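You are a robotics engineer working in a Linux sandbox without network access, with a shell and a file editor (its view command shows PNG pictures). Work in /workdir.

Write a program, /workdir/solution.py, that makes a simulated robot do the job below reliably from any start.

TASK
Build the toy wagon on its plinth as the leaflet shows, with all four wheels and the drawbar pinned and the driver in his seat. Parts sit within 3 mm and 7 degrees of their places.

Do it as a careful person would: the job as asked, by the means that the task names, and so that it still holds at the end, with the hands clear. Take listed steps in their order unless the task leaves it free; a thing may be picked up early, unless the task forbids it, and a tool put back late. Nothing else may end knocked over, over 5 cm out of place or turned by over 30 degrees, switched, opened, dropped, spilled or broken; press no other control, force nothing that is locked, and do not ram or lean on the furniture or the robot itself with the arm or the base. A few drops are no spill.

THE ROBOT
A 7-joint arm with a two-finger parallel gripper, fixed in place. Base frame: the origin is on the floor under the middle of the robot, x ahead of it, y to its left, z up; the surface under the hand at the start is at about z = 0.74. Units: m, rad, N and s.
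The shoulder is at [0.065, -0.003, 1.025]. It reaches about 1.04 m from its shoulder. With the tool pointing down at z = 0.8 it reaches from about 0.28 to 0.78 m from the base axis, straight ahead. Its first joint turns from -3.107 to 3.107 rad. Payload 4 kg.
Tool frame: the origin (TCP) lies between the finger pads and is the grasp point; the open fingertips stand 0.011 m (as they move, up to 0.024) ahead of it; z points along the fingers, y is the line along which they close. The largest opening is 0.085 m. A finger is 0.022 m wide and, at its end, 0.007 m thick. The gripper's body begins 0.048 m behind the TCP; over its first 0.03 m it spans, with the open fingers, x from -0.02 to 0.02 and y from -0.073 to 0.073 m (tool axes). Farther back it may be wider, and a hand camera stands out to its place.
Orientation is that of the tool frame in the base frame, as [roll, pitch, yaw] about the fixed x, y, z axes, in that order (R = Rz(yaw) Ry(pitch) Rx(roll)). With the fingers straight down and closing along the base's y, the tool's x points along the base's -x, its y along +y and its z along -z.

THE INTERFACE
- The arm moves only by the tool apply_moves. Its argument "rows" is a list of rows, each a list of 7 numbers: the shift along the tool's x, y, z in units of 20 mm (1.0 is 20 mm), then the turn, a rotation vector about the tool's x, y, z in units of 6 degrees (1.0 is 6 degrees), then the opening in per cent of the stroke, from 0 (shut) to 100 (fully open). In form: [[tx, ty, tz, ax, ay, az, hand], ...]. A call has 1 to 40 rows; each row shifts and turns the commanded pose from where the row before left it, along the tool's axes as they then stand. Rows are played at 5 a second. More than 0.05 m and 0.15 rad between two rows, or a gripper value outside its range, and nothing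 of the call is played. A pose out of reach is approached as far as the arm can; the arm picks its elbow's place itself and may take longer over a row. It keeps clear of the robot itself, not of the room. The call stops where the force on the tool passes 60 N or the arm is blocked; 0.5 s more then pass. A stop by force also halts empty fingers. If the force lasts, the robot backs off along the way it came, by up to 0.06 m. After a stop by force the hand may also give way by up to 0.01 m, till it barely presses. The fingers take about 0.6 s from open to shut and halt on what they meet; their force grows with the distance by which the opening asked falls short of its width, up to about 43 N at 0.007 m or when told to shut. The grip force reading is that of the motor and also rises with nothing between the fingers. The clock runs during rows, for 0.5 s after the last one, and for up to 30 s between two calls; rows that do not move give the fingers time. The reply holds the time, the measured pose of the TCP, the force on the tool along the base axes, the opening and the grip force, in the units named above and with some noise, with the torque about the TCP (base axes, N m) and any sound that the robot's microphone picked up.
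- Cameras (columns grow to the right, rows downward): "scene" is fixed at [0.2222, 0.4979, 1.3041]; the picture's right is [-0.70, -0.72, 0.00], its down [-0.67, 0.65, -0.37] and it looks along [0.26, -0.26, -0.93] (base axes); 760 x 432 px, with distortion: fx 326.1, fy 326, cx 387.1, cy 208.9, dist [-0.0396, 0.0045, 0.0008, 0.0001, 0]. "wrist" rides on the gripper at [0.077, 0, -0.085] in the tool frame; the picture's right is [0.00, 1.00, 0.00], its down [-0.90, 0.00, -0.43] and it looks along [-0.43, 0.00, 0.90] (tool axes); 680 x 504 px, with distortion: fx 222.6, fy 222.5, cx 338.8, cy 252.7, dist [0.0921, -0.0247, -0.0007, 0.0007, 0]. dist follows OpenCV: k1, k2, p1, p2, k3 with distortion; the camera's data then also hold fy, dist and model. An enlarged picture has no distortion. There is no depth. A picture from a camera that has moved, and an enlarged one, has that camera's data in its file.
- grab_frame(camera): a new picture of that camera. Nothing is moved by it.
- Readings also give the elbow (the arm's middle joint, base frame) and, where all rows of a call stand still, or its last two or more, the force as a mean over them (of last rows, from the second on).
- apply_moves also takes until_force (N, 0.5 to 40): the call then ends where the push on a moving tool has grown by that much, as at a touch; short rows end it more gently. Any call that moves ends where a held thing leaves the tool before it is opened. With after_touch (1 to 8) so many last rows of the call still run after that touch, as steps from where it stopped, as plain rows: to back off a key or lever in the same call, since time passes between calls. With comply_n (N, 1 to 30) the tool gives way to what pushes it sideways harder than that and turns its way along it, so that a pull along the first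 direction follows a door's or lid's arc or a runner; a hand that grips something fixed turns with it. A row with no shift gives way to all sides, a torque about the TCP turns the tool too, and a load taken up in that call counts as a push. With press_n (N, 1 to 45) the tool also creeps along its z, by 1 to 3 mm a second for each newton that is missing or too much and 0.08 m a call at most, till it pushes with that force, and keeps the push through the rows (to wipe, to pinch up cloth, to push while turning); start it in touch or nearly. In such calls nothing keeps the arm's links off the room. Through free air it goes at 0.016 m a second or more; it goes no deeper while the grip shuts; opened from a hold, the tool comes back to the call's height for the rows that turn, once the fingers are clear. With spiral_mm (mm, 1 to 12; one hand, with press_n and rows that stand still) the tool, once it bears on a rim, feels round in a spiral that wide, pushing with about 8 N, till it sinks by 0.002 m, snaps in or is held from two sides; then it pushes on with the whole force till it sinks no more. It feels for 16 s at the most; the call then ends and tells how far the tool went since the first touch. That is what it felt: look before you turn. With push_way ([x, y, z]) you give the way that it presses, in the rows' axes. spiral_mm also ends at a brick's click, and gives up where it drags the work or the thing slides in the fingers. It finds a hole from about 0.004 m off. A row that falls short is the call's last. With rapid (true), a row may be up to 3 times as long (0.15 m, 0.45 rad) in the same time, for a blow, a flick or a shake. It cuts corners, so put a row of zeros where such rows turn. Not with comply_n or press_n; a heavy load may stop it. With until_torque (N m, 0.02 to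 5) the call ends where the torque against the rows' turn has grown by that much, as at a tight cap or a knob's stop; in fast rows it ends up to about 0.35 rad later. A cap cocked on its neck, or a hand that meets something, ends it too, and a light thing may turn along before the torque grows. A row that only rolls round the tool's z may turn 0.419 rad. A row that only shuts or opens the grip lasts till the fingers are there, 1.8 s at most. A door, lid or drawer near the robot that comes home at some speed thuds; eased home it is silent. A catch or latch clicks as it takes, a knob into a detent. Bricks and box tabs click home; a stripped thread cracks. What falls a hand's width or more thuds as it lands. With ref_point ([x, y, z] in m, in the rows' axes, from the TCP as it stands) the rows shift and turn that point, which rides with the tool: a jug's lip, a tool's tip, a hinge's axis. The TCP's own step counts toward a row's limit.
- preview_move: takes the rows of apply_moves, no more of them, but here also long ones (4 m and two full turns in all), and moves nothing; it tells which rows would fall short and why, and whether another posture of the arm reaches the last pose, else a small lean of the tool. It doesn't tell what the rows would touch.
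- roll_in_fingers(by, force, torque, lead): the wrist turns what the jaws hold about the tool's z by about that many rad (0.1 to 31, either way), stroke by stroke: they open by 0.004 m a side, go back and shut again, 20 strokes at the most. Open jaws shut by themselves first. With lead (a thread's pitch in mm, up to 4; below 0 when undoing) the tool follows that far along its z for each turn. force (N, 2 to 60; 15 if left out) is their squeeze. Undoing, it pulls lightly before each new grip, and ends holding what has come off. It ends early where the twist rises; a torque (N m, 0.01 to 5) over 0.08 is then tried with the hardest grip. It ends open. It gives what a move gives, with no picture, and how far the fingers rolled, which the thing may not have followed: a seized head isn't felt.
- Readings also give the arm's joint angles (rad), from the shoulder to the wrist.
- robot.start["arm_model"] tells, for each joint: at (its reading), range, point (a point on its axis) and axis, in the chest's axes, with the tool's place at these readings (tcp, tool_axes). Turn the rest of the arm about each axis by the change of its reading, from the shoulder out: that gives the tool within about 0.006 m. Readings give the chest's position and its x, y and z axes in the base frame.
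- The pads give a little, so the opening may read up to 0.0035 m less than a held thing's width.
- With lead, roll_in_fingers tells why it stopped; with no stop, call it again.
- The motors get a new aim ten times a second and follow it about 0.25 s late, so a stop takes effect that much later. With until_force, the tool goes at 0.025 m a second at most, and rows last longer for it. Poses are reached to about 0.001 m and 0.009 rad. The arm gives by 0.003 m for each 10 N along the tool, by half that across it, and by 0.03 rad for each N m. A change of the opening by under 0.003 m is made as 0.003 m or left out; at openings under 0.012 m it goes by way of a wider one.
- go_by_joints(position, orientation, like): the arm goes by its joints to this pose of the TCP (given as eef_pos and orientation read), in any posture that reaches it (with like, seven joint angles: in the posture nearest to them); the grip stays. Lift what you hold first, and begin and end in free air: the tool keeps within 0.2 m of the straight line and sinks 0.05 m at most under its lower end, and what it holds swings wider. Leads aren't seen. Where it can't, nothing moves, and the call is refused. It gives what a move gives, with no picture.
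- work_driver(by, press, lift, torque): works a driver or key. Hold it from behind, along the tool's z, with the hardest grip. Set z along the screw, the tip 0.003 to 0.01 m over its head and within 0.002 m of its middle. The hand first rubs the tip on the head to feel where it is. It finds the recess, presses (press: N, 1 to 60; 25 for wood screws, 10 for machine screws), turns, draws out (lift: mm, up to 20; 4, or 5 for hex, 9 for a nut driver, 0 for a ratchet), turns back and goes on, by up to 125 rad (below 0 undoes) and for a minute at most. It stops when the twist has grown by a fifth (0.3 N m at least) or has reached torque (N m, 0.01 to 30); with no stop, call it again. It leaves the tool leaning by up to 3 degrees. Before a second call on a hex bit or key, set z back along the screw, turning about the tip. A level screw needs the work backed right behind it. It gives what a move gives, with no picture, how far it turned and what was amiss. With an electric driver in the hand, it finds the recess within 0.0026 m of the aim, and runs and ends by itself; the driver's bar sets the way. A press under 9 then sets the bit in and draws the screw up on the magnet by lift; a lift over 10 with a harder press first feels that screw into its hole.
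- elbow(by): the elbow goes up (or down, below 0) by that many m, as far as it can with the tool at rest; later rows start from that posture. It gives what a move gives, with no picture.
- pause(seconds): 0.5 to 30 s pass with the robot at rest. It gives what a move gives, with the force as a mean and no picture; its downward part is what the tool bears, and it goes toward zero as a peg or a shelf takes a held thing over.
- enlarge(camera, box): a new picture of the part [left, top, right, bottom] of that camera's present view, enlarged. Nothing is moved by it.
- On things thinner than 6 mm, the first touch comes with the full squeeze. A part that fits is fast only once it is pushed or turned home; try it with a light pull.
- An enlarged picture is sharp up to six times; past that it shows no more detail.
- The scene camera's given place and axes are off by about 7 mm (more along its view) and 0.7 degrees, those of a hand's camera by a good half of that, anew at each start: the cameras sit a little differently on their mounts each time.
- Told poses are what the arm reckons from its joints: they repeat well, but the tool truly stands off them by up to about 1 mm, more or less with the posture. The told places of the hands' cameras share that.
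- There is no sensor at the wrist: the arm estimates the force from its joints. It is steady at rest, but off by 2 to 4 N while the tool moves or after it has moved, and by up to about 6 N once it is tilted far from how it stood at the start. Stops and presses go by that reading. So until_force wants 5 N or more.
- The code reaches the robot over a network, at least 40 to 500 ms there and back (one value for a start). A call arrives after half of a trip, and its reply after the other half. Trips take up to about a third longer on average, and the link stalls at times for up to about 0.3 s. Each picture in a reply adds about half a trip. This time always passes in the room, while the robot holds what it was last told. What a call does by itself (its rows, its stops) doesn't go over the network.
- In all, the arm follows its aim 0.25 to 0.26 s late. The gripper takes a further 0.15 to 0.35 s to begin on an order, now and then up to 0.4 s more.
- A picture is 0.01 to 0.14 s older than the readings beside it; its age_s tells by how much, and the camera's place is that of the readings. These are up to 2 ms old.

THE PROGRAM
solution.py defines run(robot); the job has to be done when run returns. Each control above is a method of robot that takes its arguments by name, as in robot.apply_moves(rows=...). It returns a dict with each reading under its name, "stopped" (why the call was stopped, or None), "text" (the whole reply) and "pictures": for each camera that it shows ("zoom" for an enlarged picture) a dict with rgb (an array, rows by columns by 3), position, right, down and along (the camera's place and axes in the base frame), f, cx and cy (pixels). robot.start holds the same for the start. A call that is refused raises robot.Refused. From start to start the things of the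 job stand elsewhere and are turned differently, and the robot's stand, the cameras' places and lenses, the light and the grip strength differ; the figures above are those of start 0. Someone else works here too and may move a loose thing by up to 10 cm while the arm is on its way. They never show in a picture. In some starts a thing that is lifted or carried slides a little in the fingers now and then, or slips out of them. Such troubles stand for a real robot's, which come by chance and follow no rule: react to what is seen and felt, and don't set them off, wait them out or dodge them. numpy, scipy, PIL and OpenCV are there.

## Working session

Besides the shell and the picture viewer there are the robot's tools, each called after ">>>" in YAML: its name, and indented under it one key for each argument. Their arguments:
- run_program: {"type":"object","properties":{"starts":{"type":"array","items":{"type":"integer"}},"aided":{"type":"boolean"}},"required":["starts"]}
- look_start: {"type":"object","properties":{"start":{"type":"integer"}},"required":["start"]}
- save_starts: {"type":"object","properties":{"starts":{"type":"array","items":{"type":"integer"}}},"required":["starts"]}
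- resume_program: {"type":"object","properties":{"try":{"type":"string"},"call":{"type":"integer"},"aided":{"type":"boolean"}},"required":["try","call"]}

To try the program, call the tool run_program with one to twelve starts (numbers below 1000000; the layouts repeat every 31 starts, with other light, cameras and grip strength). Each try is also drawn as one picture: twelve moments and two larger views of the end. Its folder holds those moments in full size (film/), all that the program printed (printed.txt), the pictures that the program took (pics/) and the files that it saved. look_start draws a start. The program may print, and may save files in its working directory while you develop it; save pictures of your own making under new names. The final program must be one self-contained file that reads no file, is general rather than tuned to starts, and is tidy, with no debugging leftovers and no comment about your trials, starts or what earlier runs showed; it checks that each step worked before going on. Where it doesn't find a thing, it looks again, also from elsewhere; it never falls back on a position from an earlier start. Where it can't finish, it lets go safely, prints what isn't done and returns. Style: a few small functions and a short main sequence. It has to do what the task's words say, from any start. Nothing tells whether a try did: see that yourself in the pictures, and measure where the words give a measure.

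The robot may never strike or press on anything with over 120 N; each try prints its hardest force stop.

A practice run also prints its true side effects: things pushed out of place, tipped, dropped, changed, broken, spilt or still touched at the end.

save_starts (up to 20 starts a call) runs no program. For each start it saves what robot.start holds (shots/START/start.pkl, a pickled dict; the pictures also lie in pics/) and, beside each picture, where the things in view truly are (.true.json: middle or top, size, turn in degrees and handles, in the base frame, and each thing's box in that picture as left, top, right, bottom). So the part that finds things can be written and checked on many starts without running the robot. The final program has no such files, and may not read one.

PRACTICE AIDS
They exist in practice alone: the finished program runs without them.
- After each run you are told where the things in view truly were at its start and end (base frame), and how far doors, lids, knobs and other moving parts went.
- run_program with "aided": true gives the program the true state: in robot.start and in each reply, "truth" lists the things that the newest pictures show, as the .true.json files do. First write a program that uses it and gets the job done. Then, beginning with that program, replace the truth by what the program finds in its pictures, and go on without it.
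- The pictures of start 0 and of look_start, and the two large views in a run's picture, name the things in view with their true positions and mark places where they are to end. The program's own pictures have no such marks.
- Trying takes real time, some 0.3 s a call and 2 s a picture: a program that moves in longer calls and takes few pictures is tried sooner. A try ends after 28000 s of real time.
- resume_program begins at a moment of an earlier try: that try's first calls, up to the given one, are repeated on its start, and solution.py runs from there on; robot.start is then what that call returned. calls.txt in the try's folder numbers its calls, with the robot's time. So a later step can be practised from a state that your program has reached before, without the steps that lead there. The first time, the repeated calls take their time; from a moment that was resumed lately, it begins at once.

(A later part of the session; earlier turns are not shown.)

```bash
cd /workdir && cat src/70_work.py
```

```text
# ---------------------------------------------------------------- handling

TOUCH = 8.0  # N
HOVER = 7.0  # how far before a slot a part is looked at


class Builder:
    """Finds, takes and puts in parts."""

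    def __init__(self, arm):
        self.arm, self.bench = arm, Bench()
        self.held, self.grasp, self.width = None, None, None

    def in_hand(self):
        self.held.pose = self.arm.tool @ self.grasp
        return self.held

    def balls(self):
        """What moves with the tool."""
        if self.held is None:
            return np.vstack([hand_balls(round(self.arm.opening)), finger_shape(round(self.arm.asked)).balls])
        own = self.held.shape.balls
        return np.vstack([hand_balls(self.width), np.c_[moved(self.grasp, own[:, :3]), own[:, 3]]])

    def crossing(self, end):
        """The lowest way from above the tool to above a pose that clears everything, known or not."""
        arm, things, balls = self.arm, self.bench.others() + self.bench.floors, self.balls()
        feet = [(moved(pose, balls[:, :3])[:, 2] - balls[:, 3]).min() for pose in (arm.tool, end)]
        for level in BOARD + np.array([58, 78, 100, 120, 140, 165, 200, 240]):
            first, last = (shifted(pose, Z * max(level - foot, 0)) for pose, foot in zip((arm.tool, end), feet))
            path = [first, *arm.swing(first, last)]
            dense = [pose for leg in zip(path, path[1:]) for pose in line(*leg, step=12, turn=0.05)]
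            if clearance(balls, dense, things).min() >= 11:
                break
        return path

    def travel(self, end, careful=0.0):
        """Goes up, across and down to a pose; the last part of the way down is felt."""
        arm, above = self.arm, shifted(end, careful * Z)
        for attempt in range(3):
            path = self.crossing(above)
            if attempt == 2:
                arm.move(path[0])
                arm.unwind(path[-1])
                path = path[-1:]
            arm.follow(line(arm.tool, path[0]) + path + path[-1:] + line(path[-1], above, 30) + [above])
            self.check_grip()
            if arm.is_at(above):
                break
        else:
            raise Setback("the arm does not get where it should")
        if careful and not arm.move(end, 5, until_force=1.5 * TOUCH):
            arm.move(above)
            raise Setback("something is in the way")

    def check_grip(self):
        if self.held is not None and self.arm.opening < 2.5:
            name, self.held = self.held.kind.name, None
            raise Setback(f"the {name} has slipped out of the fingers")

    def survey(self, wide=False):
        """Looks over the whole jig, or the bench around it, then closely at what is in doubt."""
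        arm, bench, views = self.arm, self.bench, []
        arm.asked = STROKE
        for y in np.array([315, 105, -105, -315]) * np.copysign(1 + wide / 8, arm.tool[1, 3]):
            self.travel(upright(0, (-150 + 30 * wide, y, 215 + 30 * wide)) @ frame(turn=Y * (15 + 8 * wide) * DEG))
            corners = product((-265, 215 + 180 * wide), (y - 200, y + 200), [BOARD])
            views.append(arm.look(np.array(list(corners))))
        for slot in bench.holders:
            bench.examine(slot, views)
        bench.track(views)
        for part in bench.parts:
            part.is_close = False
        self.clear_up(bench.discover(views))

    def clear_up(self, doubts):
        looked = [(0, 0, 999)]
        for doubt in doubts:
            if any(kind.colour == doubt.kind.colour for kind in self.bench.missing()) and len(looked) < 6:
                if norm(doubt.middle - looked).min() > 35:
                    looked.append(doubt.middle)
                    self.inspect(doubt)

    def search(self, kind):
        """Looks for a lost part around the jig, then where the wagon and the holders may hide it."""
        self.survey(wide=True)
        for x, y in ((-90, 0), (0, 60), (0, -60), (100, 40), (100, -40), (40, 320), (-100, 305), (-100, -285)):
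            if kind in self.bench.missing():
                self.inspect(Part(PIN, PIN.lying(X, 0, np.array([x, y, BOARD]))))

    def check_wagon(self):
        """Looks from both sides at all that has been put in, and more closely at what does not seem to sit."""
        arm, bench, views = self.arm, self.bench, []
        slots = [slot for slot in bench.places if bench.part_in(slot) or slot is bench.open_places()[0]]
        arm.asked = STROKE
        for side in np.array([1, -1]) * np.copysign(1, arm.tool[1, 0]):
            self.travel(frame((-30, side * 100, 60), Y * -10 * DEG) @ upright(side * np.pi / 2))
            views.append(arm.look(np.array(list(product((-185, 110), (-50 * side, 110 * side), (BOARD, 20))))))
        for slot in slots:
            expected = bench.part_in(slot)
            bench.examine(slot, views)
            if expected and not bench.is_filled(slot):
                bench.examine(slot, self.stereo(expected, bench.part_in(slot)))
        bench.track(views)
        self.clear_up(bench.discover(views))

    def stereo(self, thing, double=None):
        """Two close views of a thing, from where least of it is hidden; none if it is out of reach."""
        arm, others, options = self.arm, self.bench.others(thing, double), []
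        outward = unit(np.cross(thing.middle - arm.shoulder, Z))
        near = [other for other in others if other.distance([thing.middle]) < 90]
        points = thing.corners[thing.corners[:, 2] >= thing.middle[2]]
        arm.asked = STROKE
        for spin, lean, distance in product(range(0, 360, 30), (0, 18, 36), (105, 150)):
            aimed = frame(thing.middle, outward * lean * DEG) @ upright(spin * DEG)
            pair = np.array([aimed @ frame((-30, side, -distance)) for side in (-60, 60)])
            cost = arm.strain(pair).sum() + abs(arm.roll(aimed) - arm.joints[6]) + distance / 40
            for eye in (pair @ arm.mount)[:, :3, 3]:
                cost += 25 * np.mean(np.any([other.hides(points, eye, -0.5) for other in near], axis=0))
            options.append((cost + 12 - clearance(self.balls(), pair, others).min(), pair))
        (cost, pair), views = min(options, key=lambda option: option[0]), []
        for pose in sorted(pair if np.isfinite(cost) else [], key=lambda pose: norm((pose - arm.tool)[:3, 3])):
            self.travel(pose)
            views.append(arm.look(np.vstack([thing.corners, thing.middle + ring(8) * 62]), 12))
        return views

    def inspect(self, part):
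        """Looks closely at where a loose part is thought to be, and notes what truly lies there."""
        bench, views = self.bench, self.stereo(part)
        bench.parts = [other for other in bench.parts if other is not part]
        bench.track(views)
        known = list(bench.parts)
        bench.discover(views)
        for new in bench.parts:
            new.is_close |= new not in known and norm(new.middle - part.middle) < 25

    def verify(self, slot):
        """Looks at a slot from here and, if no part shows seated in it, from two better places."""
        expected = self.bench.part_in(slot) or Part(slot.kind, slot.pose)
        self.bench.examine(slot, [self.arm.look(np.vstack([expected.corners, expected.middle + ring(8) * 45]))])
        if not self.bench.is_filled(slot):
            self.bench.examine(slot, self.stereo(expected, self.bench.part_in(slot)))

    def sight_source(self, station, tool):
        """From just before the grip, sees that the part is still there. Gives the tool's pose, set right."""
        bench, part, before = self.bench, station.part, station.part.pose
        views = [self.arm.look(np.vstack([part.corners, tool[:3, 3] + ring(8) * 50]))]
        bench.track(views)
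        if station.slot:
            bench.examine(station.slot, views)
            part = bench.part_in(station.slot)
        count = len(bench.parts)
        bench.discover(views)
        if part not in bench.parts or len(bench.parts) > count:
            raise Setback(f"things have moved at the {station.kind.name}")
        return part, part.kind.aligned(part.pose, before) @ inv(before) @ tool

    def take(self, station, grip):
        arm, width, tool = self.arm, station.kind.widths[grip], station.tool(grip)
        arm.asked = max(width + PLAY, 45)
        self.travel(tool @ frame(Z * -BACK))
        part, tool = self.sight_source(station, tool)
        arm.set_fingers(width + PLAY)
        path = line(arm.tool, tool @ frame(Z * -40), 5) + line(tool @ frame(Z * -40), tool @ frame(Z * -8), 5)
        if not (arm.follow(path, until_force=TOUCH) and arm.move(tool, 1.5, until_force=TOUCH)):
            if DEBUG: print('   touched', (inv(tool) @ arm.tool)[:3, 3].round(1), arm.force)
            if norm((arm.tool - tool)[:3, 3]) > 3:
                arm.move(arm.tool @ frame(Z * -40))
                raise Setback(f"the fingers meet something on their way to the {part.kind.name}")
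            arm.move(shifted(arm.tool, Z))
        arm.set_fingers(0)
        if DEBUG: print('   shut', round(arm.opening, 1), 'of', width, (inv(tool) @ arm.tool)[:3, 3].round(1), arm.force.round(1))
        if not -4.5 < arm.opening - width < 2:
            arm.set_fingers(width + PLAY)
            arm.move(arm.tool @ frame(Z * -40))
            raise Setback(f"the fingers have missed the {part.kind.name}")
        self.bench.parts.remove(part)
        self.held, self.width = part, width
        self.grasp = frame(moved(inv(arm.tool), tool[:3, 3]) * (1, 0, 1)) @ inv(tool) @ part.pose

    def lift(self, out):
        arm, free = self.arm, shifted(self.arm.tool, out)
        if not arm.follow(line(arm.tool, free, 5) + line(free, shifted(free, 10 * Z), 5), until_force=25):
            self.check_grip()
            raise Setback(f"the {self.held.kind.name} does not come free")

    def sight_held(self, slot=None):
        """Measures how the part sits in the fingers and, in the same picture, where the slot is."""
        arm, bench, part = self.arm, self.bench, self.in_hand()
        views = [arm.look(np.vstack([part.corners, (slot.pose[:3, 3] if slot else part.middle) + ring(8) * 42]))]
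        pads, others, fits = arm.tool @ frame(Z * (fingertip(self.width) - 6)), bench.others(), []
        least = 0.9 * edge_count(part, views, others)
        for turn, along, aside in product((0, 12, -12, 26, -26), (0, 6, -6), (0, 6, -6)):
            guess = Thing(part.shape, pads @ frame((aside, 0, along), Y * turn * DEG) @ inv(pads) @ part.pose)
            fits.append(fit(guess, views, (1.5, 0.5, 1.5, 1.5, 6, 1.5), others, 4, pads, least))
            if fits[-1][1] > (0.65 if len(fits) == 1 else 0.8):
                break
        pose, score = max(fits, key=lambda entry: entry[1])
        unslid = fit(part, views, (0.15, 0.5, 0.15, 1.5, 0.6, 1.5), others, 2, pads)
        if DEBUG: d = inv(pads) @ pose @ inv(part.pose) @ pads; print('   (loose', d[:3, 3].round(1), (turn_of(d) / DEG).round(1), round(score, 2), round(unslid[1], 2))
        if unslid[1] > 0.87 * score:
            pose, score = unslid
        if DEBUG: d = inv(pads) @ pose @ inv(part.pose) @ pads; print('   in hand', d[:3, 3].round(1), (turn_of(d) / DEG).round(1), round(score, 2), len(fits))
        if score < SURE:
            raise Setback(f"the {part.kind.name} does not show well in the fingers")
        self.grasp = inv(arm.tool) @ pose
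        if slot:
            bench.refit(slot.host, views, self.in_hand())

    def aim(self, slot, out):
        """The tool's pose that has the part in line with the slot, so far out of its seat."""
        return shifted(slot.kind.aligned(slot.pose, self.in_hand().pose), slot.way * out) @ inv(self.grasp)

    def line_up(self, slot, nudge):
        """Brings the part before the slot's mouth, looking again after every large correction. It is taken to be
        by the nudge farther from the camera than it seems, for that is what a picture tells least well."""
        for _ in range(4):
            self.sight_held(slot)
            seated, hover = self.aim(slot, slot.drop), self.aim(slot, slot.depth + HOVER)
            if clearance(hand_balls(self.width), seated, self.bench.others() + self.bench.floors[1:])[0] < -2:
                raise Setback(f"the {slot.kind.name} has slid too far in the fingers")
            if norm((hover - self.arm.tool)[:3, 3]) < 3 and angle_between(hover, self.arm.tool) < 3 * DEG:
                break
            self.arm.move(hover, 5, until_force=1.5 * TOUCH)
        sight = self.in_hand().pose[:3, 3] - (self.arm.tool @ self.arm.mount)[:3, 3]
        across = unit(sight - slot.way * (sight @ slot.way))
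        self.grasp = shifted(self.grasp, nudge * across @ self.arm.tool[:3, :3])
        for gap in (4.5, 2):
            self.arm.move(self.aim(slot, slot.depth + gap), 1.5, until_force=TOUCH)

    def push_in(self, slot, force):
        """Pushes along the slot until the part sits or is held up. Gives how far it is still short."""
        self.arm.move(self.aim(slot, slot.drop or (0 if slot.kind is DRAWBAR else -0.8)), 1.5, until_force=force)
        self.check_grip()
        if DEBUG: print('   pushed', np.round(np.array(slot.offset(self.in_hand())) / (1, 1, DEG), 1), 'of', slot.depth, self.arm.force.round(1))
        return slot.offset(self.in_hand())[0] - slot.drop

    def twist(self, slot, feed):
        """Turns the part to and fro about the slot's axis while it goes in by the feed."""
        out = slot.offset(self.in_hand())[0]
        turns = np.tile([1, 2, 1, 0, -1, -2, -1, 0], 4) * 0.14
        way = line(self.arm.tool, self.aim(slot, out - feed), count=len(turns))
        self.arm.follow([pose @ self.grasp @ frame(turn=Z * turn) @ inv(self.grasp) for pose, turn in zip(way, turns)])
        self.check_grip()

    def sinking(self, slot):
        """How far the slot has gone down with a tipping chassis."""
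        chassis, others = self.bench.chassis, [*self.bench.parts, self.in_hand()]
        pose, score = fit(chassis, [self.arm.look(chassis.corners)], (1, 1.5, 1.5, 4, 2, 0.5), others, 6)
        if score < SURE:
            raise Setback("the chassis does not show well")
        return (slot.pose - pose @ slot.local)[2, 3]

    def work_in(self, slot):
        """Twists a tight pin in, no faster than it slides: a straight push would tip the chassis.
        Gives how far it is still short."""
        shorts, feed = [slot.depth + 2], 4.5
        while len(shorts) < 4 or shorts[-4] - shorts[-1] > 0.8:
            self.twist(slot, feed)
            sunk = self.sinking(slot)
            shorts.append(slot.offset(self.in_hand())[0] + sunk)
            if DEBUG: print('   twisted', round(feed, 1), np.round(np.array(slot.offset(self.in_hand())) / (1, 1, DEG), 1), 'sunk', round(sunk, 1), self.arm.force.round(1))
            if shorts[-1] < 0.7 or (shorts[-1] > slot.depth - 1.2 and sunk > 0.5) or self.arm.force[2] > 3 * TOUCH:
                break
            gained = shorts[-2] - shorts[-1] if len(shorts) > 2 else 1.5
            feed = np.clip(gained + 1.0 - 1.2 * sunk, -1, min(5, shorts[-1] + 0.3))
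        return shorts[-1]

    def seat(self, slot):
        """Takes a part that is in line with its slot home. Gives how far it is still short."""
        if slot.is_tight:
            return self.work_in(slot)
        short = self.push_in(slot, TOUCH)
        return self.push_in(slot, 2 * TOUCH) if 1.5 < short < slot.depth - slot.drop - 4 else short

    def put_in(self, slot, tool):
        self.travel(shifted(tool, slot.way * (slot.depth + HOVER - slot.drop)), careful=20)
        for nudge in (0, 1.3, -1.3, 0):
            self.line_up(slot, nudge)
            if self.seat(slot) < (slot.depth - 5 if slot.is_tight else 1.5):
                return
            if slot.is_tight:
                self.twist(slot, -5)
            self.arm.move(self.aim(slot, slot.depth + HOVER), 5, until_force=25)
        raise Setback(f"the {slot.kind.name} does not go in")

    def lay_down(self, tool):
        self.travel(shifted(tool, 12 * Z), careful=15)
        self.arm.move(shifted(tool, -0.5 * Z), 1.2, until_force=0.8 * TOUCH)

    def let_go(self):
        arm, part = self.arm, self.in_hand()
        self.held, part.is_close = None, False
        self.bench.parts.append(part)
        arm.set_fingers(self.width + PLAY)
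        arm.move(arm.tool @ frame(Z * -20), 5, until_force=20)
        arm.asked = max(self.width + PLAY, 45)
        arm.move(arm.tool @ frame(Z * (20 - BACK)), 12)

    def transfer(self, start, grip, end):
        """Takes a part from one station to another. A grip that fails is less likely to be chosen again."""
        try:
            self.take(start, grip)
            if end.slot and end.slot is start.slot:
                self.seat(end.slot)
            elif end.slot:
                self.lift(start.out)
                self.put_in(end.slot, end.tool(grip))
            else:
                self.lift(start.out)
                self.lay_down(end.tool(grip))
        except Setback:
            start.kind.costs[grip] += 1.5
            raise
        self.let_go()
        if end.slot:
            self.verify(end.slot)

    def set_down(self):
        """Lowers what the hand holds onto a free spot, however it hangs, and lets go."""
        turned = shifted(self.arm.tool, -self.arm.tool[:3, 3])
        balls = self.balls()
        foot = (moved(turned, balls[:, :3])[:, 2] - balls[:, 3]).min()
        spot = next(free_spots(self.bench, None)) - np.r_[moved(turned @ self.grasp, self.held.shape.middle)[:2], foot]
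        self.travel(shifted(turned, spot + 35 * Z))
        self.arm.move(shifted(turned, spot - 3 * Z), 2, until_force=0.8 * TOUCH)
        self.let_go()

    def choose(self, slot):
        """The parts that have to move next for the slot to be filled, and a plan for one of them, or None."""
        arm, bench = self.arm, self.bench
        spares = [part for part in bench.parts if part.kind is slot.kind and bench.slot_of(part) not in bench.places]
        in_the_way = [part for part in bench.parts if bench.is_loose(part) and blocks(part, slot)]
        spares = list(filter(slot.holds, bench.parts)) or [part for part in in_the_way if part in spares] or spares
        in_the_way = [part for part in in_the_way if part not in spares]
        plan = plan_for(arm, bench, spares, slot) if spares and not in_the_way else None
        if plan and plan[2].slot:
            start, grip, end = plan
            hand = hand_balls(start.kind.widths[grip] + PLAY), [end.tool(grip), shifted(end.tool(grip), end.out)]
            in_the_way = [part for part in filter(bench.is_loose, bench.others(start.part))
                          if clearance(*hand, [part], 3).min() < 3]
        return (in_the_way[:1], plan_aside(arm, bench, in_the_way[0])) if in_the_way else (spares, plan)

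    def fill(self, slot):
        """Does what filling a place takes: searching, looking closely, clearing the way and moving parts."""
        bench = self.bench
        for _ in range(20):
            if bench.is_filled(slot):
                return
            if DEBUG: print('STEP', bench.places.index(slot), slot.kind.name)
            parts, plan = self.choose(slot)
            vague = [part for part in ([plan[0].part] if plan else parts) if bench.is_loose(part) and not part.is_close]
            if not parts:
                self.search(slot.kind)
                if not self.choose(slot)[0]:
                    raise Setback(f"no spare {slot.kind.name} is to be seen")
            elif vague:
                self.inspect(vague[0])
            elif plan:
                self.transfer(*plan)
            else:
                raise Setback(f"no way is found to take the {parts[0].kind.name}")
        raise Setback(f"no headway is made with the {slot.kind.name}")

    def withdraw(self):
        """Leaves the hand empty and well clear of everything."""
        if self.held is not None:
            self.set_down()
        self.travel(upright(0, (-150, 0, 215)) @ frame(turn=Y * 15 * DEG))


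def build(builder):
    """Fills the places in their order. After a setback it empties the hand and looks over everything again."""
    bench, fewest, setbacks = builder.bench, len(builder.bench.places), 0
    while setbacks < 8:
        try:
            if builder.held is not None:
                builder.set_down()
            builder.survey()
            if setbacks:
                builder.check_wagon()
            for slot in bench.places:
                builder.fill(slot)
            builder.check_wagon()
            if not bench.open_places():
                return
            raise Setback("not every part sits in its place")
        except Setback as setback:
            print("Setback:", setback)
            setbacks = 1 if len(bench.open_places()) < fewest else setbacks + 1
            fewest = min(fewest, len(bench.open_places()))


def run(robot):
    builder = Builder(Arm(robot))
    try:
        measure_wagon(builder.arm)
        build(builder)
        builder.withdraw()
    except Setback as setback:
        print("Stopped:", setback)
    left = [slot.kind.name for slot in builder.bench.open_places()]
    print("Not done: " + ", ".join(left) if left else "The wagon is built.")
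```

```bash
cd /workdir && cat src/10_geometry.py src/20_shapes.py src/25_kit.py
```

```text
"""Builds the toy wagon on its plinth, in the order of the leaflet.

Every part is found by fitting its shape to pictures of the hand camera. A planner picks a grip that suits both
where the part lies and where it goes, by way of a holder or a free spot on the mat if it has to. Each part is
measured again in the fingers, put in under a force guard and looked at afterwards.

Lengths are in mm, angles in rad unless named otherwise, and poses are 4 x 4 matrices in the base frame.
"""
from functools import lru_cache
from itertools import product

import cv2
import numpy as np
from scipy.linalg import block_diag
from scipy.spatial import cKDTree
from scipy.spatial.transform import Rotation

X, Y, Z = np.eye(3)
DEG = np.pi / 180
DEBUG = True


class Setback(Exception):
    """A step did not work; it may when it is tried afresh."""


# ---------------------------------------------------------------- geometry

def frame(at=(0, 0, 0), turn=(0, 0, 0)):
    pose = np.eye(4)
    pose[:3, :3] = cv2.Rodrigues(np.array(turn, float))[0]
    pose[:3, 3] = at
    return pose


def axes_frame(y, z, at=(0, 0, 0)):
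    pose = frame(at)
    pose[:3, :3] = np.column_stack([np.cross(y, z), y, z])
    return pose


def inv(pose):
    return np.linalg.inv(pose)


def moved(pose, points):
    return np.asarray(points) @ pose[:3, :3].T + pose[:3, 3]


def shifted(poses, by):
    poses = poses.copy()
    poses[..., :3, 3] += by
    return poses


def norm(vectors):
    return np.linalg.norm(vectors, axis=-1)


def unit(vectors):
    return vectors / np.maximum(norm(vectors), 1e-9)[..., None]


def dot(a, b):
    return np.sum(a * b, axis=-1)


def turn_of(pose):
    return Rotation.from_matrix(pose[:3, :3]).as_rotvec()


def angle_between(one, other):
    return np.arccos(np.clip((np.sum(one[:3, :3] * other[:3, :3]) - 1) / 2, -1, 1))


def turn_between(a, b):
    """The shortest turn that takes direction a to direction b."""
    axis = np.cross(a, b)
    return unit(axis if norm(axis) > 1e-8 else np.cross(a, (0.1, 0.9, 0.3))) * np.arctan2(norm(axis), a @ b)


def heading(vector):
    return np.arctan2(vector[..., 1], vector[..., 0])


def line(start, end, step=45.0, turn=0.14, count=1):
    """Poses in even steps from start (left out) to end."""
    shift, spin = end[:3, 3] - start[:3, 3], turn_of(inv(start) @ end)
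    count = int(np.ceil(max(norm(shift) / step, norm(spin) / turn, count)))
    return [shifted(start @ frame(turn=spin * k / count), shift * k / count) for k in range(1, count + 1)]


def ring(count):
    angles = (np.arange(count) + 0.5) * 2 * np.pi / count
    return np.column_stack([np.cos(angles), np.sin(angles), np.zeros(count)])


def middles(length, step):
    """Where the pieces of a length, cut into steps, have their middles, from -1 to 1."""
    count = max(1, int(np.ceil(length / step)))
    return (np.arange(count) + 0.5) * 2 / count - 1
# ---------------------------------------------------------------- shapes

GREY, WOOD, BROWN, RED, BLUE, YELLOW = range(6)
OUTLINE, CREASE, RIM = range(3)
CORNERS = np.array(list(product((-1, 1), repeat=3)))


class Shape:
    """A rigid body: solids that hide and hinder, balls that fill it, hulls to draw it and edge samples to fit it."""

    def __init__(self, step=1.5):
        self.step = step
        self.solids, self.hulls = [], []
        self.balls, self.corners = np.zeros((0, 4)), np.zeros((0, 3))
        self.edges = np.zeros((0, 14))  # point, tangent, the normals of both faces, colour, sort of edge

    def add_edges(self, points, tangents, one, other, colour, sort):
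        columns = np.broadcast_arrays(points, tangents, one, other)
        self.edges = np.vstack([self.edges, np.hstack([*columns, np.tile([colour, sort], (len(points), 1))])])

    def add_solid(self, pose, half, is_round, corners, colour):
        self.solids.append((pose, half, is_round))
        self.hulls.append((corners, colour))
        self.corners = np.vstack([self.corners, corners])
        radius = half.min()
        room = (half - radius) * ((0.7, 0.7, 1) if is_round else 1)
        grid = [np.linspace(-r, r, min(int(np.ceil(1.3 * r / radius)) + 1, 16)) for r in room]
        inner = [[*moved(pose, centre), radius] for centre in product(*grid)]
        outer = [[*corner, 0] for corner in corners[::2 if is_round else 1]]
        self.balls = np.vstack([self.balls, inner, outer])

    def box(self, xs, ys, zs, colour=GREY, at=np.eye(4)):
        low, high = np.sort([xs, ys, zs]).T
        half, pose = (high - low) / 2, at @ frame((high + low) / 2)
        self.add_solid(pose, half, False, moved(pose, CORNERS * half), colour)
        for k, i, j in product(range(3), (-1, 1), (-1, 1)):
            along, one, other = np.roll(pose[:3, :3].T, -k, axis=0) * [[1], [i], [j]]
            a, b, c = np.roll(half, -k)
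            points = pose[:3, 3] + one * b + other * c + np.outer(middles(2 * a, self.step) * a, along)
            self.add_edges(points, along, one, other, colour, CREASE)
        return self

    def turned(self, profile, colour=GREY, at=np.eye(4)):
        """A body of revolution about z; the profile lists (height, radius) from the bottom up."""
        profile = np.array([(profile[0][0], 0), *profile, (profile[-1][0], 0)], float)
        slopes, turn = unit(np.diff(profile, axis=0)), at[:3, :3].T
        for (height, radius), before, after in zip(profile[1:], slopes, slopes[1:]):
            if before[1] * after[0] > before[0] * after[1]:
                out = ring(max(12, int(2 * np.pi * radius / self.step)))
                faces = [(out * rise - Z * flare) @ turn for rise, flare in (before, after)]
                self.add_edges(moved(at, out * radius + Z * height), np.cross(Z, out) @ turn, *faces, colour, OUTLINE)
        for (z0, r0), (z1, r1), (rise, flare) in zip(profile, profile[1:], slopes):
            if z1 > z0:
                corners = moved(at, np.vstack([ring(16) * r0 + Z * z0, ring(16) * r1 + Z * z1]))
                half = np.array([min(r0, r1), min(r0, r1), (z1 - z0) / 2])
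                self.add_solid(at @ frame(Z * (z0 + z1) / 2), half, True, corners, colour)
                faces, out = ring(60), unit(ring(60) + np.roll(ring(60), 1, axis=0))
                faces = (faces * rise - Z * flare) @ turn
                for share in (middles(z1 - z0, self.step) + 1) / 2:
                    points = moved(at, out * (r0 + (r1 - r0) * share) + Z * (z0 + (z1 - z0) * share))
                    self.add_edges(points, (Z * rise + out * flare) @ turn, faces, np.roll(faces, 1, axis=0),
                                   colour, OUTLINE)
        return self

    def hole(self, centre, radius, colour=GREY, facing=Z):
        out = moved(frame(turn=turn_between(Z, facing)), ring(20))
        self.add_edges(centre + out * radius, np.cross(facing, out), facing, -out, colour, RIM)
        return self

    def joined(self):
        """Drops the edges at which one box goes on as another."""
        past = 0.2 * (self.edges[:, 6:9] - self.edges[:, 9:12])
        gaps = [Thing(self, frame()).distance(self.edges[:, :3] + step) for step in (past, -past)]
        self.edges = self.edges[(np.minimum(*gaps) > 0) | (self.edges[:, 13] != CREASE)]
        return self

    @property
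    def middle(self):
        return (self.corners.min(axis=0) + self.corners.max(axis=0)) / 2


class Thing:
    """A shape at a pose."""

    def __init__(self, shape, pose):
        self.shape, self.pose = shape, pose

    @property
    def middle(self):
        return moved(self.pose, self.shape.middle)

    @property
    def corners(self):
        return moved(self.pose, self.shape.corners)

    def distance(self, points):
        """How far the points are from the surface, below 0 inside."""
        nearest = np.full(len(points), np.inf)
        for pose, half, is_round in self.shape.solids:
            over = np.abs(moved(inv(self.pose @ pose), points))
            over = np.column_stack([norm(over[:, :2]), over[:, 2]]) - half[1:] if is_round else over - half
            nearest = np.minimum(nearest, norm(np.maximum(over, 0)) + np.minimum(over.max(axis=1), 0))
        return nearest

    def hides(self, points, eye, grown):
        """Which of the points the thing, grown by a margin, hides from the eye."""
        hidden = np.zeros(len(points), bool)
        for pose, half, is_round in self.shape.solids:
            back, half = inv(self.pose @ pose), half + grown
            start = moved(back, points)
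            way = moved(back, eye) - start + 1e-9
            enter, leave = np.sort([(-half - start) / way, (half - start) / way], axis=0)
            if is_round:
                a, b = dot(way[:, :2], way[:, :2]), dot(way[:, :2], start[:, :2])
                root = np.sqrt(np.maximum(b * b - a * (dot(start[:, :2], start[:, :2]) - half[0] ** 2), 0))
                enter[:, :2], leave[:, :2] = ((-b - root) / a)[:, None], ((-b + root) / a)[:, None]
            hidden |= np.maximum(enter.max(axis=1), 0) < np.minimum(leave.min(axis=1), 1)
        return hidden


def clearance(balls, poses, things, enough=12.0):
    """For each pose of a body of balls, its gap to the nearest of the things, up to enough."""
    poses = np.asarray(poses).reshape(-1, 4, 4)
    points = (balls[:, :3] @ poses[:, :3, :3].transpose(0, 2, 1) + poses[:, None, :3, 3]).reshape(-1, 3)
    radii = np.tile(balls[:, 3], len(poses))
    gaps, feet, low_enough = np.full(len(poses), float(enough)), points[:, 2] - radii, np.arange(len(points))
    for thing in sorted(things, key=lambda thing: -thing.corners[:, 2].max()):
        low, high = thing.corners.min(axis=0) - enough, thing.corners.max(axis=0) + enough
        near = low_enough = low_enough[feet[low_enough] < high[2]]
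        for k in (1, 0):
            near = near[np.abs(points[near, k] - (low[k] + high[k]) / 2) - radii[near] < (high[k] - low[k]) / 2]
        if len(near):
            np.minimum.at(gaps, near // len(balls), thing.distance(points[near]) - radii[near])
    return gaps


# ---------------------------------------------------------------- the hand

STROKE = 85.0
PAD_HALF_WIDTH = 11.0
PLAY = 9.0  # by how much the fingers stand wider than a part as they come and go


def fingertip(opening):
    """How far the fingertips stand ahead of the tool's origin; they swing on links."""
    return np.sqrt(57.15 ** 2 - (opening / 2 - 5.7) ** 2) - 32.9


@lru_cache(None)
def finger_shape(opening):
    shape, tip, pad = Shape(step=100), fingertip(opening), opening / 2
    for side in (frame(), frame(turn=Z * np.pi)):
        shape.box((-PAD_HALF_WIDTH, PAD_HALF_WIDTH), (pad, pad + 7), (tip - 38, tip), at=side)
        shape.box((-8, 8), (pad + 3, pad + 14), (tip - 40, tip - 7), at=side)
        shape.box((-15, 15), (pad + 2, pad + 32), (tip - 58, tip - 37), at=side)
        for width, start, end in ((20, (13, -84), (pad + 8, tip - 38)), (15, (57, -82), (pad + 27, tip - 48))):
            start, end = np.r_[0, start], np.r_[0, end]
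            link = side @ frame(start, turn_between(Z, unit(end - start)))
            shape.box((-width, width), (-7, 10), (-6, norm(end - start)), at=link)
    return shape.box((-21, 21), (-42, 42), (-90, -48))


@lru_cache(None)
def hand_balls(opening):
    """The fingers with the gripper's body, the wrist and the cameras on both sides."""
    body = Shape(step=100).turned([(-150, 44), (-76, 44)]).turned([(-360, 52), (-150, 52)])
    body.box((-95, -40), (-50, 50), (-205, -140))
    body.box((-25, 25), (-25, 25), (-30, 4), at=frame((77, 0, -85), Y * -25.5 * DEG))
    return np.vstack([finger_shape(opening).balls, body.balls + (0, 0, 0, 5)])
# ---------------------------------------------------------------- the kit

# The wagon's frame has its origin in the middle of the deck's top, x toward the tail and z up.
BENCH_HEIGHT = 740.0
BOARD, BENCH, AXLE = -63.0, -75.0, -28.0
BOARD_X, BOARD_Y = (-230, 115), (-440, 440)
AXLE_ENDS = list(product((62, -62), (1, -1)))
HITCH_HOLE = (-88, 0)
SEAT_HOLES = [(-52, 18), (-52, -18)]
STAKE_HOLES = list(product((82, -8), (28, -28)))
DECK_HOLES = np.array([HITCH_HOLE, *SEAT_HOLES, *STAKE_HOLES], float)


def chassis_shape():
    shape = Shape(step=2.5).box((-100, 100), (-40, 40), (-16, 0), WOOD).box((-100, -74), (-20, 20), (-35, -16), WOOD)
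    for (x, y), radius in zip(DECK_HOLES, (2.8, 4.3, 4.3, 5.3, 5.3, 5.3, 5.3)):
        shape.hole((x, y, 0), radius, WOOD)
    for x in (-62, 62):
        shape.box((x - 12, x + 12), (-48, 48), (-40, -16), WOOD)
    for x, side in AXLE_ENDS:
        shape.turned([(47, 6), (86.5, 6), (88, 4.5)], WOOD, frame((x, 0, AXLE), X * -side * np.pi / 2))
        out = ring(20)
        rim = out * 2.65 + np.outer(np.sqrt(36 - (2.65 * out[:, 0]) ** 2), Z) + (x, side * 77.5, AXLE)
        shape.add_edges(rim, unit(np.roll(rim, 1, axis=0) - np.roll(rim, -1, axis=0)), Z, -out, WOOD, RIM)
    return shape


def block_shape(half_x, half_y, height, holes=(), radius=0):
    shape = Shape(step=2.5).box((-half_x, half_x), (-half_y, half_y), (-height, 0))
    for x, y in holes:
        shape.hole((x, y, 0), radius)
    return shape


class Kind:
    """A sort of part: its shape, the turns that leave it the same, the ways it can lie and the ways to grip it."""

    def __init__(self, name, count, colour, shape, ups, odd_ups=(), flips=(), is_round=False):
        self.name, self.count, self.colour, self.shape, self.is_round = name, count, colour, shape, is_round
        self.flips = np.array([frame(), *(frame(turn=axis * np.pi) for axis in flips)])
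        spins = [frame(turn=Z * angle * DEG) for angle in range(0, 360, 15 if is_round else 360)]
        self.same = np.array([flip @ spin for flip in self.flips for spin in spins])
        self.ups, self.steady = unit(np.array([*ups, *odd_ups], float)), len(ups)
        self.grips, self.widths, self.costs = np.zeros((0, 4, 4)), np.zeros(0), np.zeros(0)

    def grip(self, points, width, closing, toward, reach, leans, cost=0.0):
        """Adds grips about the points. The tool leans off toward by the leans (degrees, either way) about the
        closing line, and the foremost corner of the pads gets by reach beyond the point."""
        for point, lean, flip in product(points, sorted({*leans, *(-np.array(leans))}), (1, -1)):
            sin, cos = abs(np.sin(lean * DEG)), np.cos(lean * DEG)
            tool = axes_frame(closing * flip, moved(frame(turn=closing * lean * DEG), toward), point)
            inset = min(PAD_HALF_WIDTH, reach / 2 / max(sin, 1e-6))
            aside = (PAD_HALF_WIDTH - inset) * np.sign(tool[:3, 0] @ toward)
            tool = tool @ frame((-aside, 0, (reach - inset * sin) / cos - fingertip(width)))
            self.grips = np.append(self.grips, [tool], axis=0)
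            self.widths, self.costs = np.append(self.widths, width), np.append(self.costs, cost)
        return self

    def lying(self, up, yaw, at):
        """Its pose when it rests with that direction up and its middle over a point of a level surface."""
        pose = frame(turn=Z * yaw) @ frame(turn=turn_between(up, Z))
        middle = moved(pose, self.shape.middle)
        return shifted(pose, at - np.r_[middle[:2], moved(pose, self.shape.corners)[:, 2].min()])

    def aligned(self, target, pose):
        """Of the poses that are as good as the target, the one that is turned least from pose."""
        options = target @ self.flips
        if self.is_round:
            options = [frame(target[:3, 3], turn_between(pose[:3, 2], option[:3, 2])) @ shifted(pose, -pose[:3, 3])
                       for option in options]
        return min(options, key=lambda option: angle_between(option, pose))


def pin_kind():
    shape = Shape(1.0).turned([(0, 1.3), (3, 2.5), (26, 2.5), (26, 4), (33, 4), (33, 6.5), (34, 7), (43.5, 7),
                               (45, 6.2), (46, 4.2)], BROWN)
    kind = Kind("linchpin", 5, BROWN, shape, [X], [Z, -Z, (1, 0, 0.145), (1, 0, -0.4), (1, 0, -1)], is_round=True)
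    kind.grip([(-6.5, 0, 38.5)], 14, Y, -Z, 4.0, (0,))
    kind.grip([(0, 0, 38.5)], 14, Y, -X, 5.5, (0, 15, 30, 38, 45, 52, 60))
    kind.grip([(0, 0, 32), (0, 0, 45)], 14, Y, -X, 5.5, (0,), 1)
    kind.grip([(0, y, 23) for y in (-6, 0, 6)], 46, Z, -X, 5.5, (0, 20), 8)
    kind.grip([(0, 0, 38.5)], 14, Y, -Z, 5.5, (0, 16, 24))
    kind.grip([(0, 0, 13)], 5, Y, -X, 5.0, (0, 20, 45), 4)
    return kind.grip([(0, 0, 12)], 5, Y, Z, 8.0, (0, 20), 4)


def wheel_kind():
    shape = Shape(2.0).turned([(-12, 10), (-11, 11), (-6, 11), (-6, 27.5), (-4.5, 29), (4.5, 29), (6, 27.5), (6, 11),
                               (11, 11), (12, 10)], RED)
    kind = Kind("wheel", 4, RED, shape, [Z], [X, (0.33, 0, 0.94)], [X], is_round=True)
    kind.grip([(0, 0, 0)], 58, Y, -X, 12.0, (0, 8, 16))
    return kind.grip([(0, 0, 0)], 58, Y, -Z, 9.0, (0, 20, 35, 45, 55), 1)


def stake_kind():
    shape = Shape().turned([(0, 3.5), (1.5, 5), (12, 5), (12, 7.5), (18, 7.5), (19.5, 6.3), (24, 7.5), (44, 7.5),
                            (48.5, 6.3), (50, 7.5), (56, 7.5), (56, 5), (66.5, 5), (68, 3.5)], WOOD)
    kind = Kind("stake", 4, WOOD, shape, [X], is_round=True)
    kind.grip([(0, 0, 46)], 15, Y, -Z, 12.0, (0, 10, 20, 30))
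    return kind.grip([(0, 0, 36)], 15, Y, -X, 6.0, (0, 20, 35, 45, 55), 1)


def driver_kind():
    shape = Shape().turned([(0, 8.5), (1.5, 10), (27, 10), (30, 8), (32, 5.5)], YELLOW)
    shape.turned([(32, 5.5), (33.5, 7.6), (36, 9), (40, 9), (44, 7.5)], WOOD)
    shape.turned([(44, 12), (46, 12), (46, 8), (52, 7.1), (53, 6)], GREY)
    kind = Kind("driver", 1, YELLOW, shape, [Z, (1, 0, 0.047)], is_round=True)
    kind.grip([(0, 0, 45)], 24, Y, -Z, 9.0, (0, 10, 20, 30), 1)
    return kind.grip([(0, 0, 20)], 20, Y, -X, 7.0, (0, 20, 35, 45))


def rail_kind():
    shape = Shape(2.5).box((-61, 61), (-10, 10), (-5.1, 5.1), BLUE)
    for x, side in product((-45, 45), (1, -1)):
        shape.hole((x, 0, 5.1 * side), 5.5, BLUE, Z * side)
    kind = Kind("side rail", 2, BLUE, shape, [Z], [Y], [X, Y, Z])
    for x, cost in ((0, 0), (22, 1.5), (48, 5)):
        kind.grip([(x, 0, 0)], 20, Y, -Z, 4.0, (0, 10, 20, 30, 40), cost)
    return kind


def drawbar_kind():
    shape = Shape(2.0).box((-80, 10.6), (-8, 8), (-5, 5), BLUE).box((10.6, 14), (-6.9, 6.9), (-3.6, 3.6), BLUE)
    shape.box((-92, -80), (-21.5, 21.5), (-5, 5), BLUE).box((-90, -82), (-24, 24), (-3.3, 3.3), BLUE).joined()
    shape.hole(Z * 5, 3.3, BLUE).hole(Z * -5, 3.3, BLUE, -Z)
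    kind = Kind("drawbar", 1, BLUE, shape, [Z], flips=[X])
    kind.grip([(-50, 0, 0)], 16, Y, -Z, 3.5, (0, 10, 20, 30, 40))
    kind.grip([(-86, 0, 0)], 48, Y, -Z, 3.5, (0, 15, 30), 4)
    return kind.grip([(-5, 0, 0)], 16, Y, -Z, 3.5, (0, 15, 30, 40), 4)


def seat_kind():
    shape = Shape().box((-15, 15), (-28, 28), (0, 18), BLUE).box((11.5, 15), (-28, 28), (18, 32), BLUE)
    shape.joined().hole(Z * 18, 10.9, BLUE)
    for y in (-18, 18):
        shape.turned([(-10, 2.8), (-8.8, 4), (0, 4)], WOOD, frame(Y * y))
    kind = Kind("seat", 1, BLUE, shape, [-X], [Z, (-0.63, 0, 0.77), (0.63, 0, 0.77), X, (0.47, 0, -0.88), Y, -Y])
    kind.grip([(0, 0, 9)], 56, Y, -Z, 6.5, (0, 10, 20, 30, 40))
    for toward in (X, -X, Z):
        kind.grip([(0, 0, 9)], 56, Y, toward, 7.0, (0, 20, 40), 2)
    return kind


CHASSIS = chassis_shape()
PIN, WHEEL, STAKE, DRIVER = pin_kind(), wheel_kind(), stake_kind(), driver_kind()
RAIL, DRAWBAR, SEAT = rail_kind(), drawbar_kind(), seat_kind()
KINDS = (WHEEL, STAKE, RAIL, DRAWBAR, SEAT, DRIVER, PIN)


class Part(Thing):
    def __init__(self, kind, pose):
        super().__init__(kind.shape, pose)
        self.kind, self.score, self.is_close = kind, 1.0, False


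class Slot:
    """Where a part sits in a host. out is the shift that just frees it; it may be let go by drop short of its seat.
    Into a tight slot, a part is worked with the first of its kind's grips."""

    def __init__(self, kind, host, local, out, drop=0.0, is_tight=False):
        self.kind, self.host, self.local, self.drop, self.is_tight = kind, host, local, drop, is_tight
        self.way, self.depth = unit(out), norm(out)

    @property
    def pose(self):
        return self.host.pose @ self.local

    def offset(self, part):
        """How far a part is out along the slot, how far aside of it, and by how much it is turned."""
        shift = part.pose[:3, 3] - self.pose[:3, 3]
        turn = angle_between(self.kind.aligned(self.pose, part.pose), part.pose)
        return shift @ self.way, norm(np.cross(shift, self.way)), turn

    def holds(self, part):
        if part.kind is not self.kind or norm(part.pose[:3, 3] - self.pose[:3, 3]) > self.depth + 4:
            return False
        out, aside, turn = self.offset(part)
        return -5 < out < self.depth and aside < 4 and turn < 15 * DEG
```

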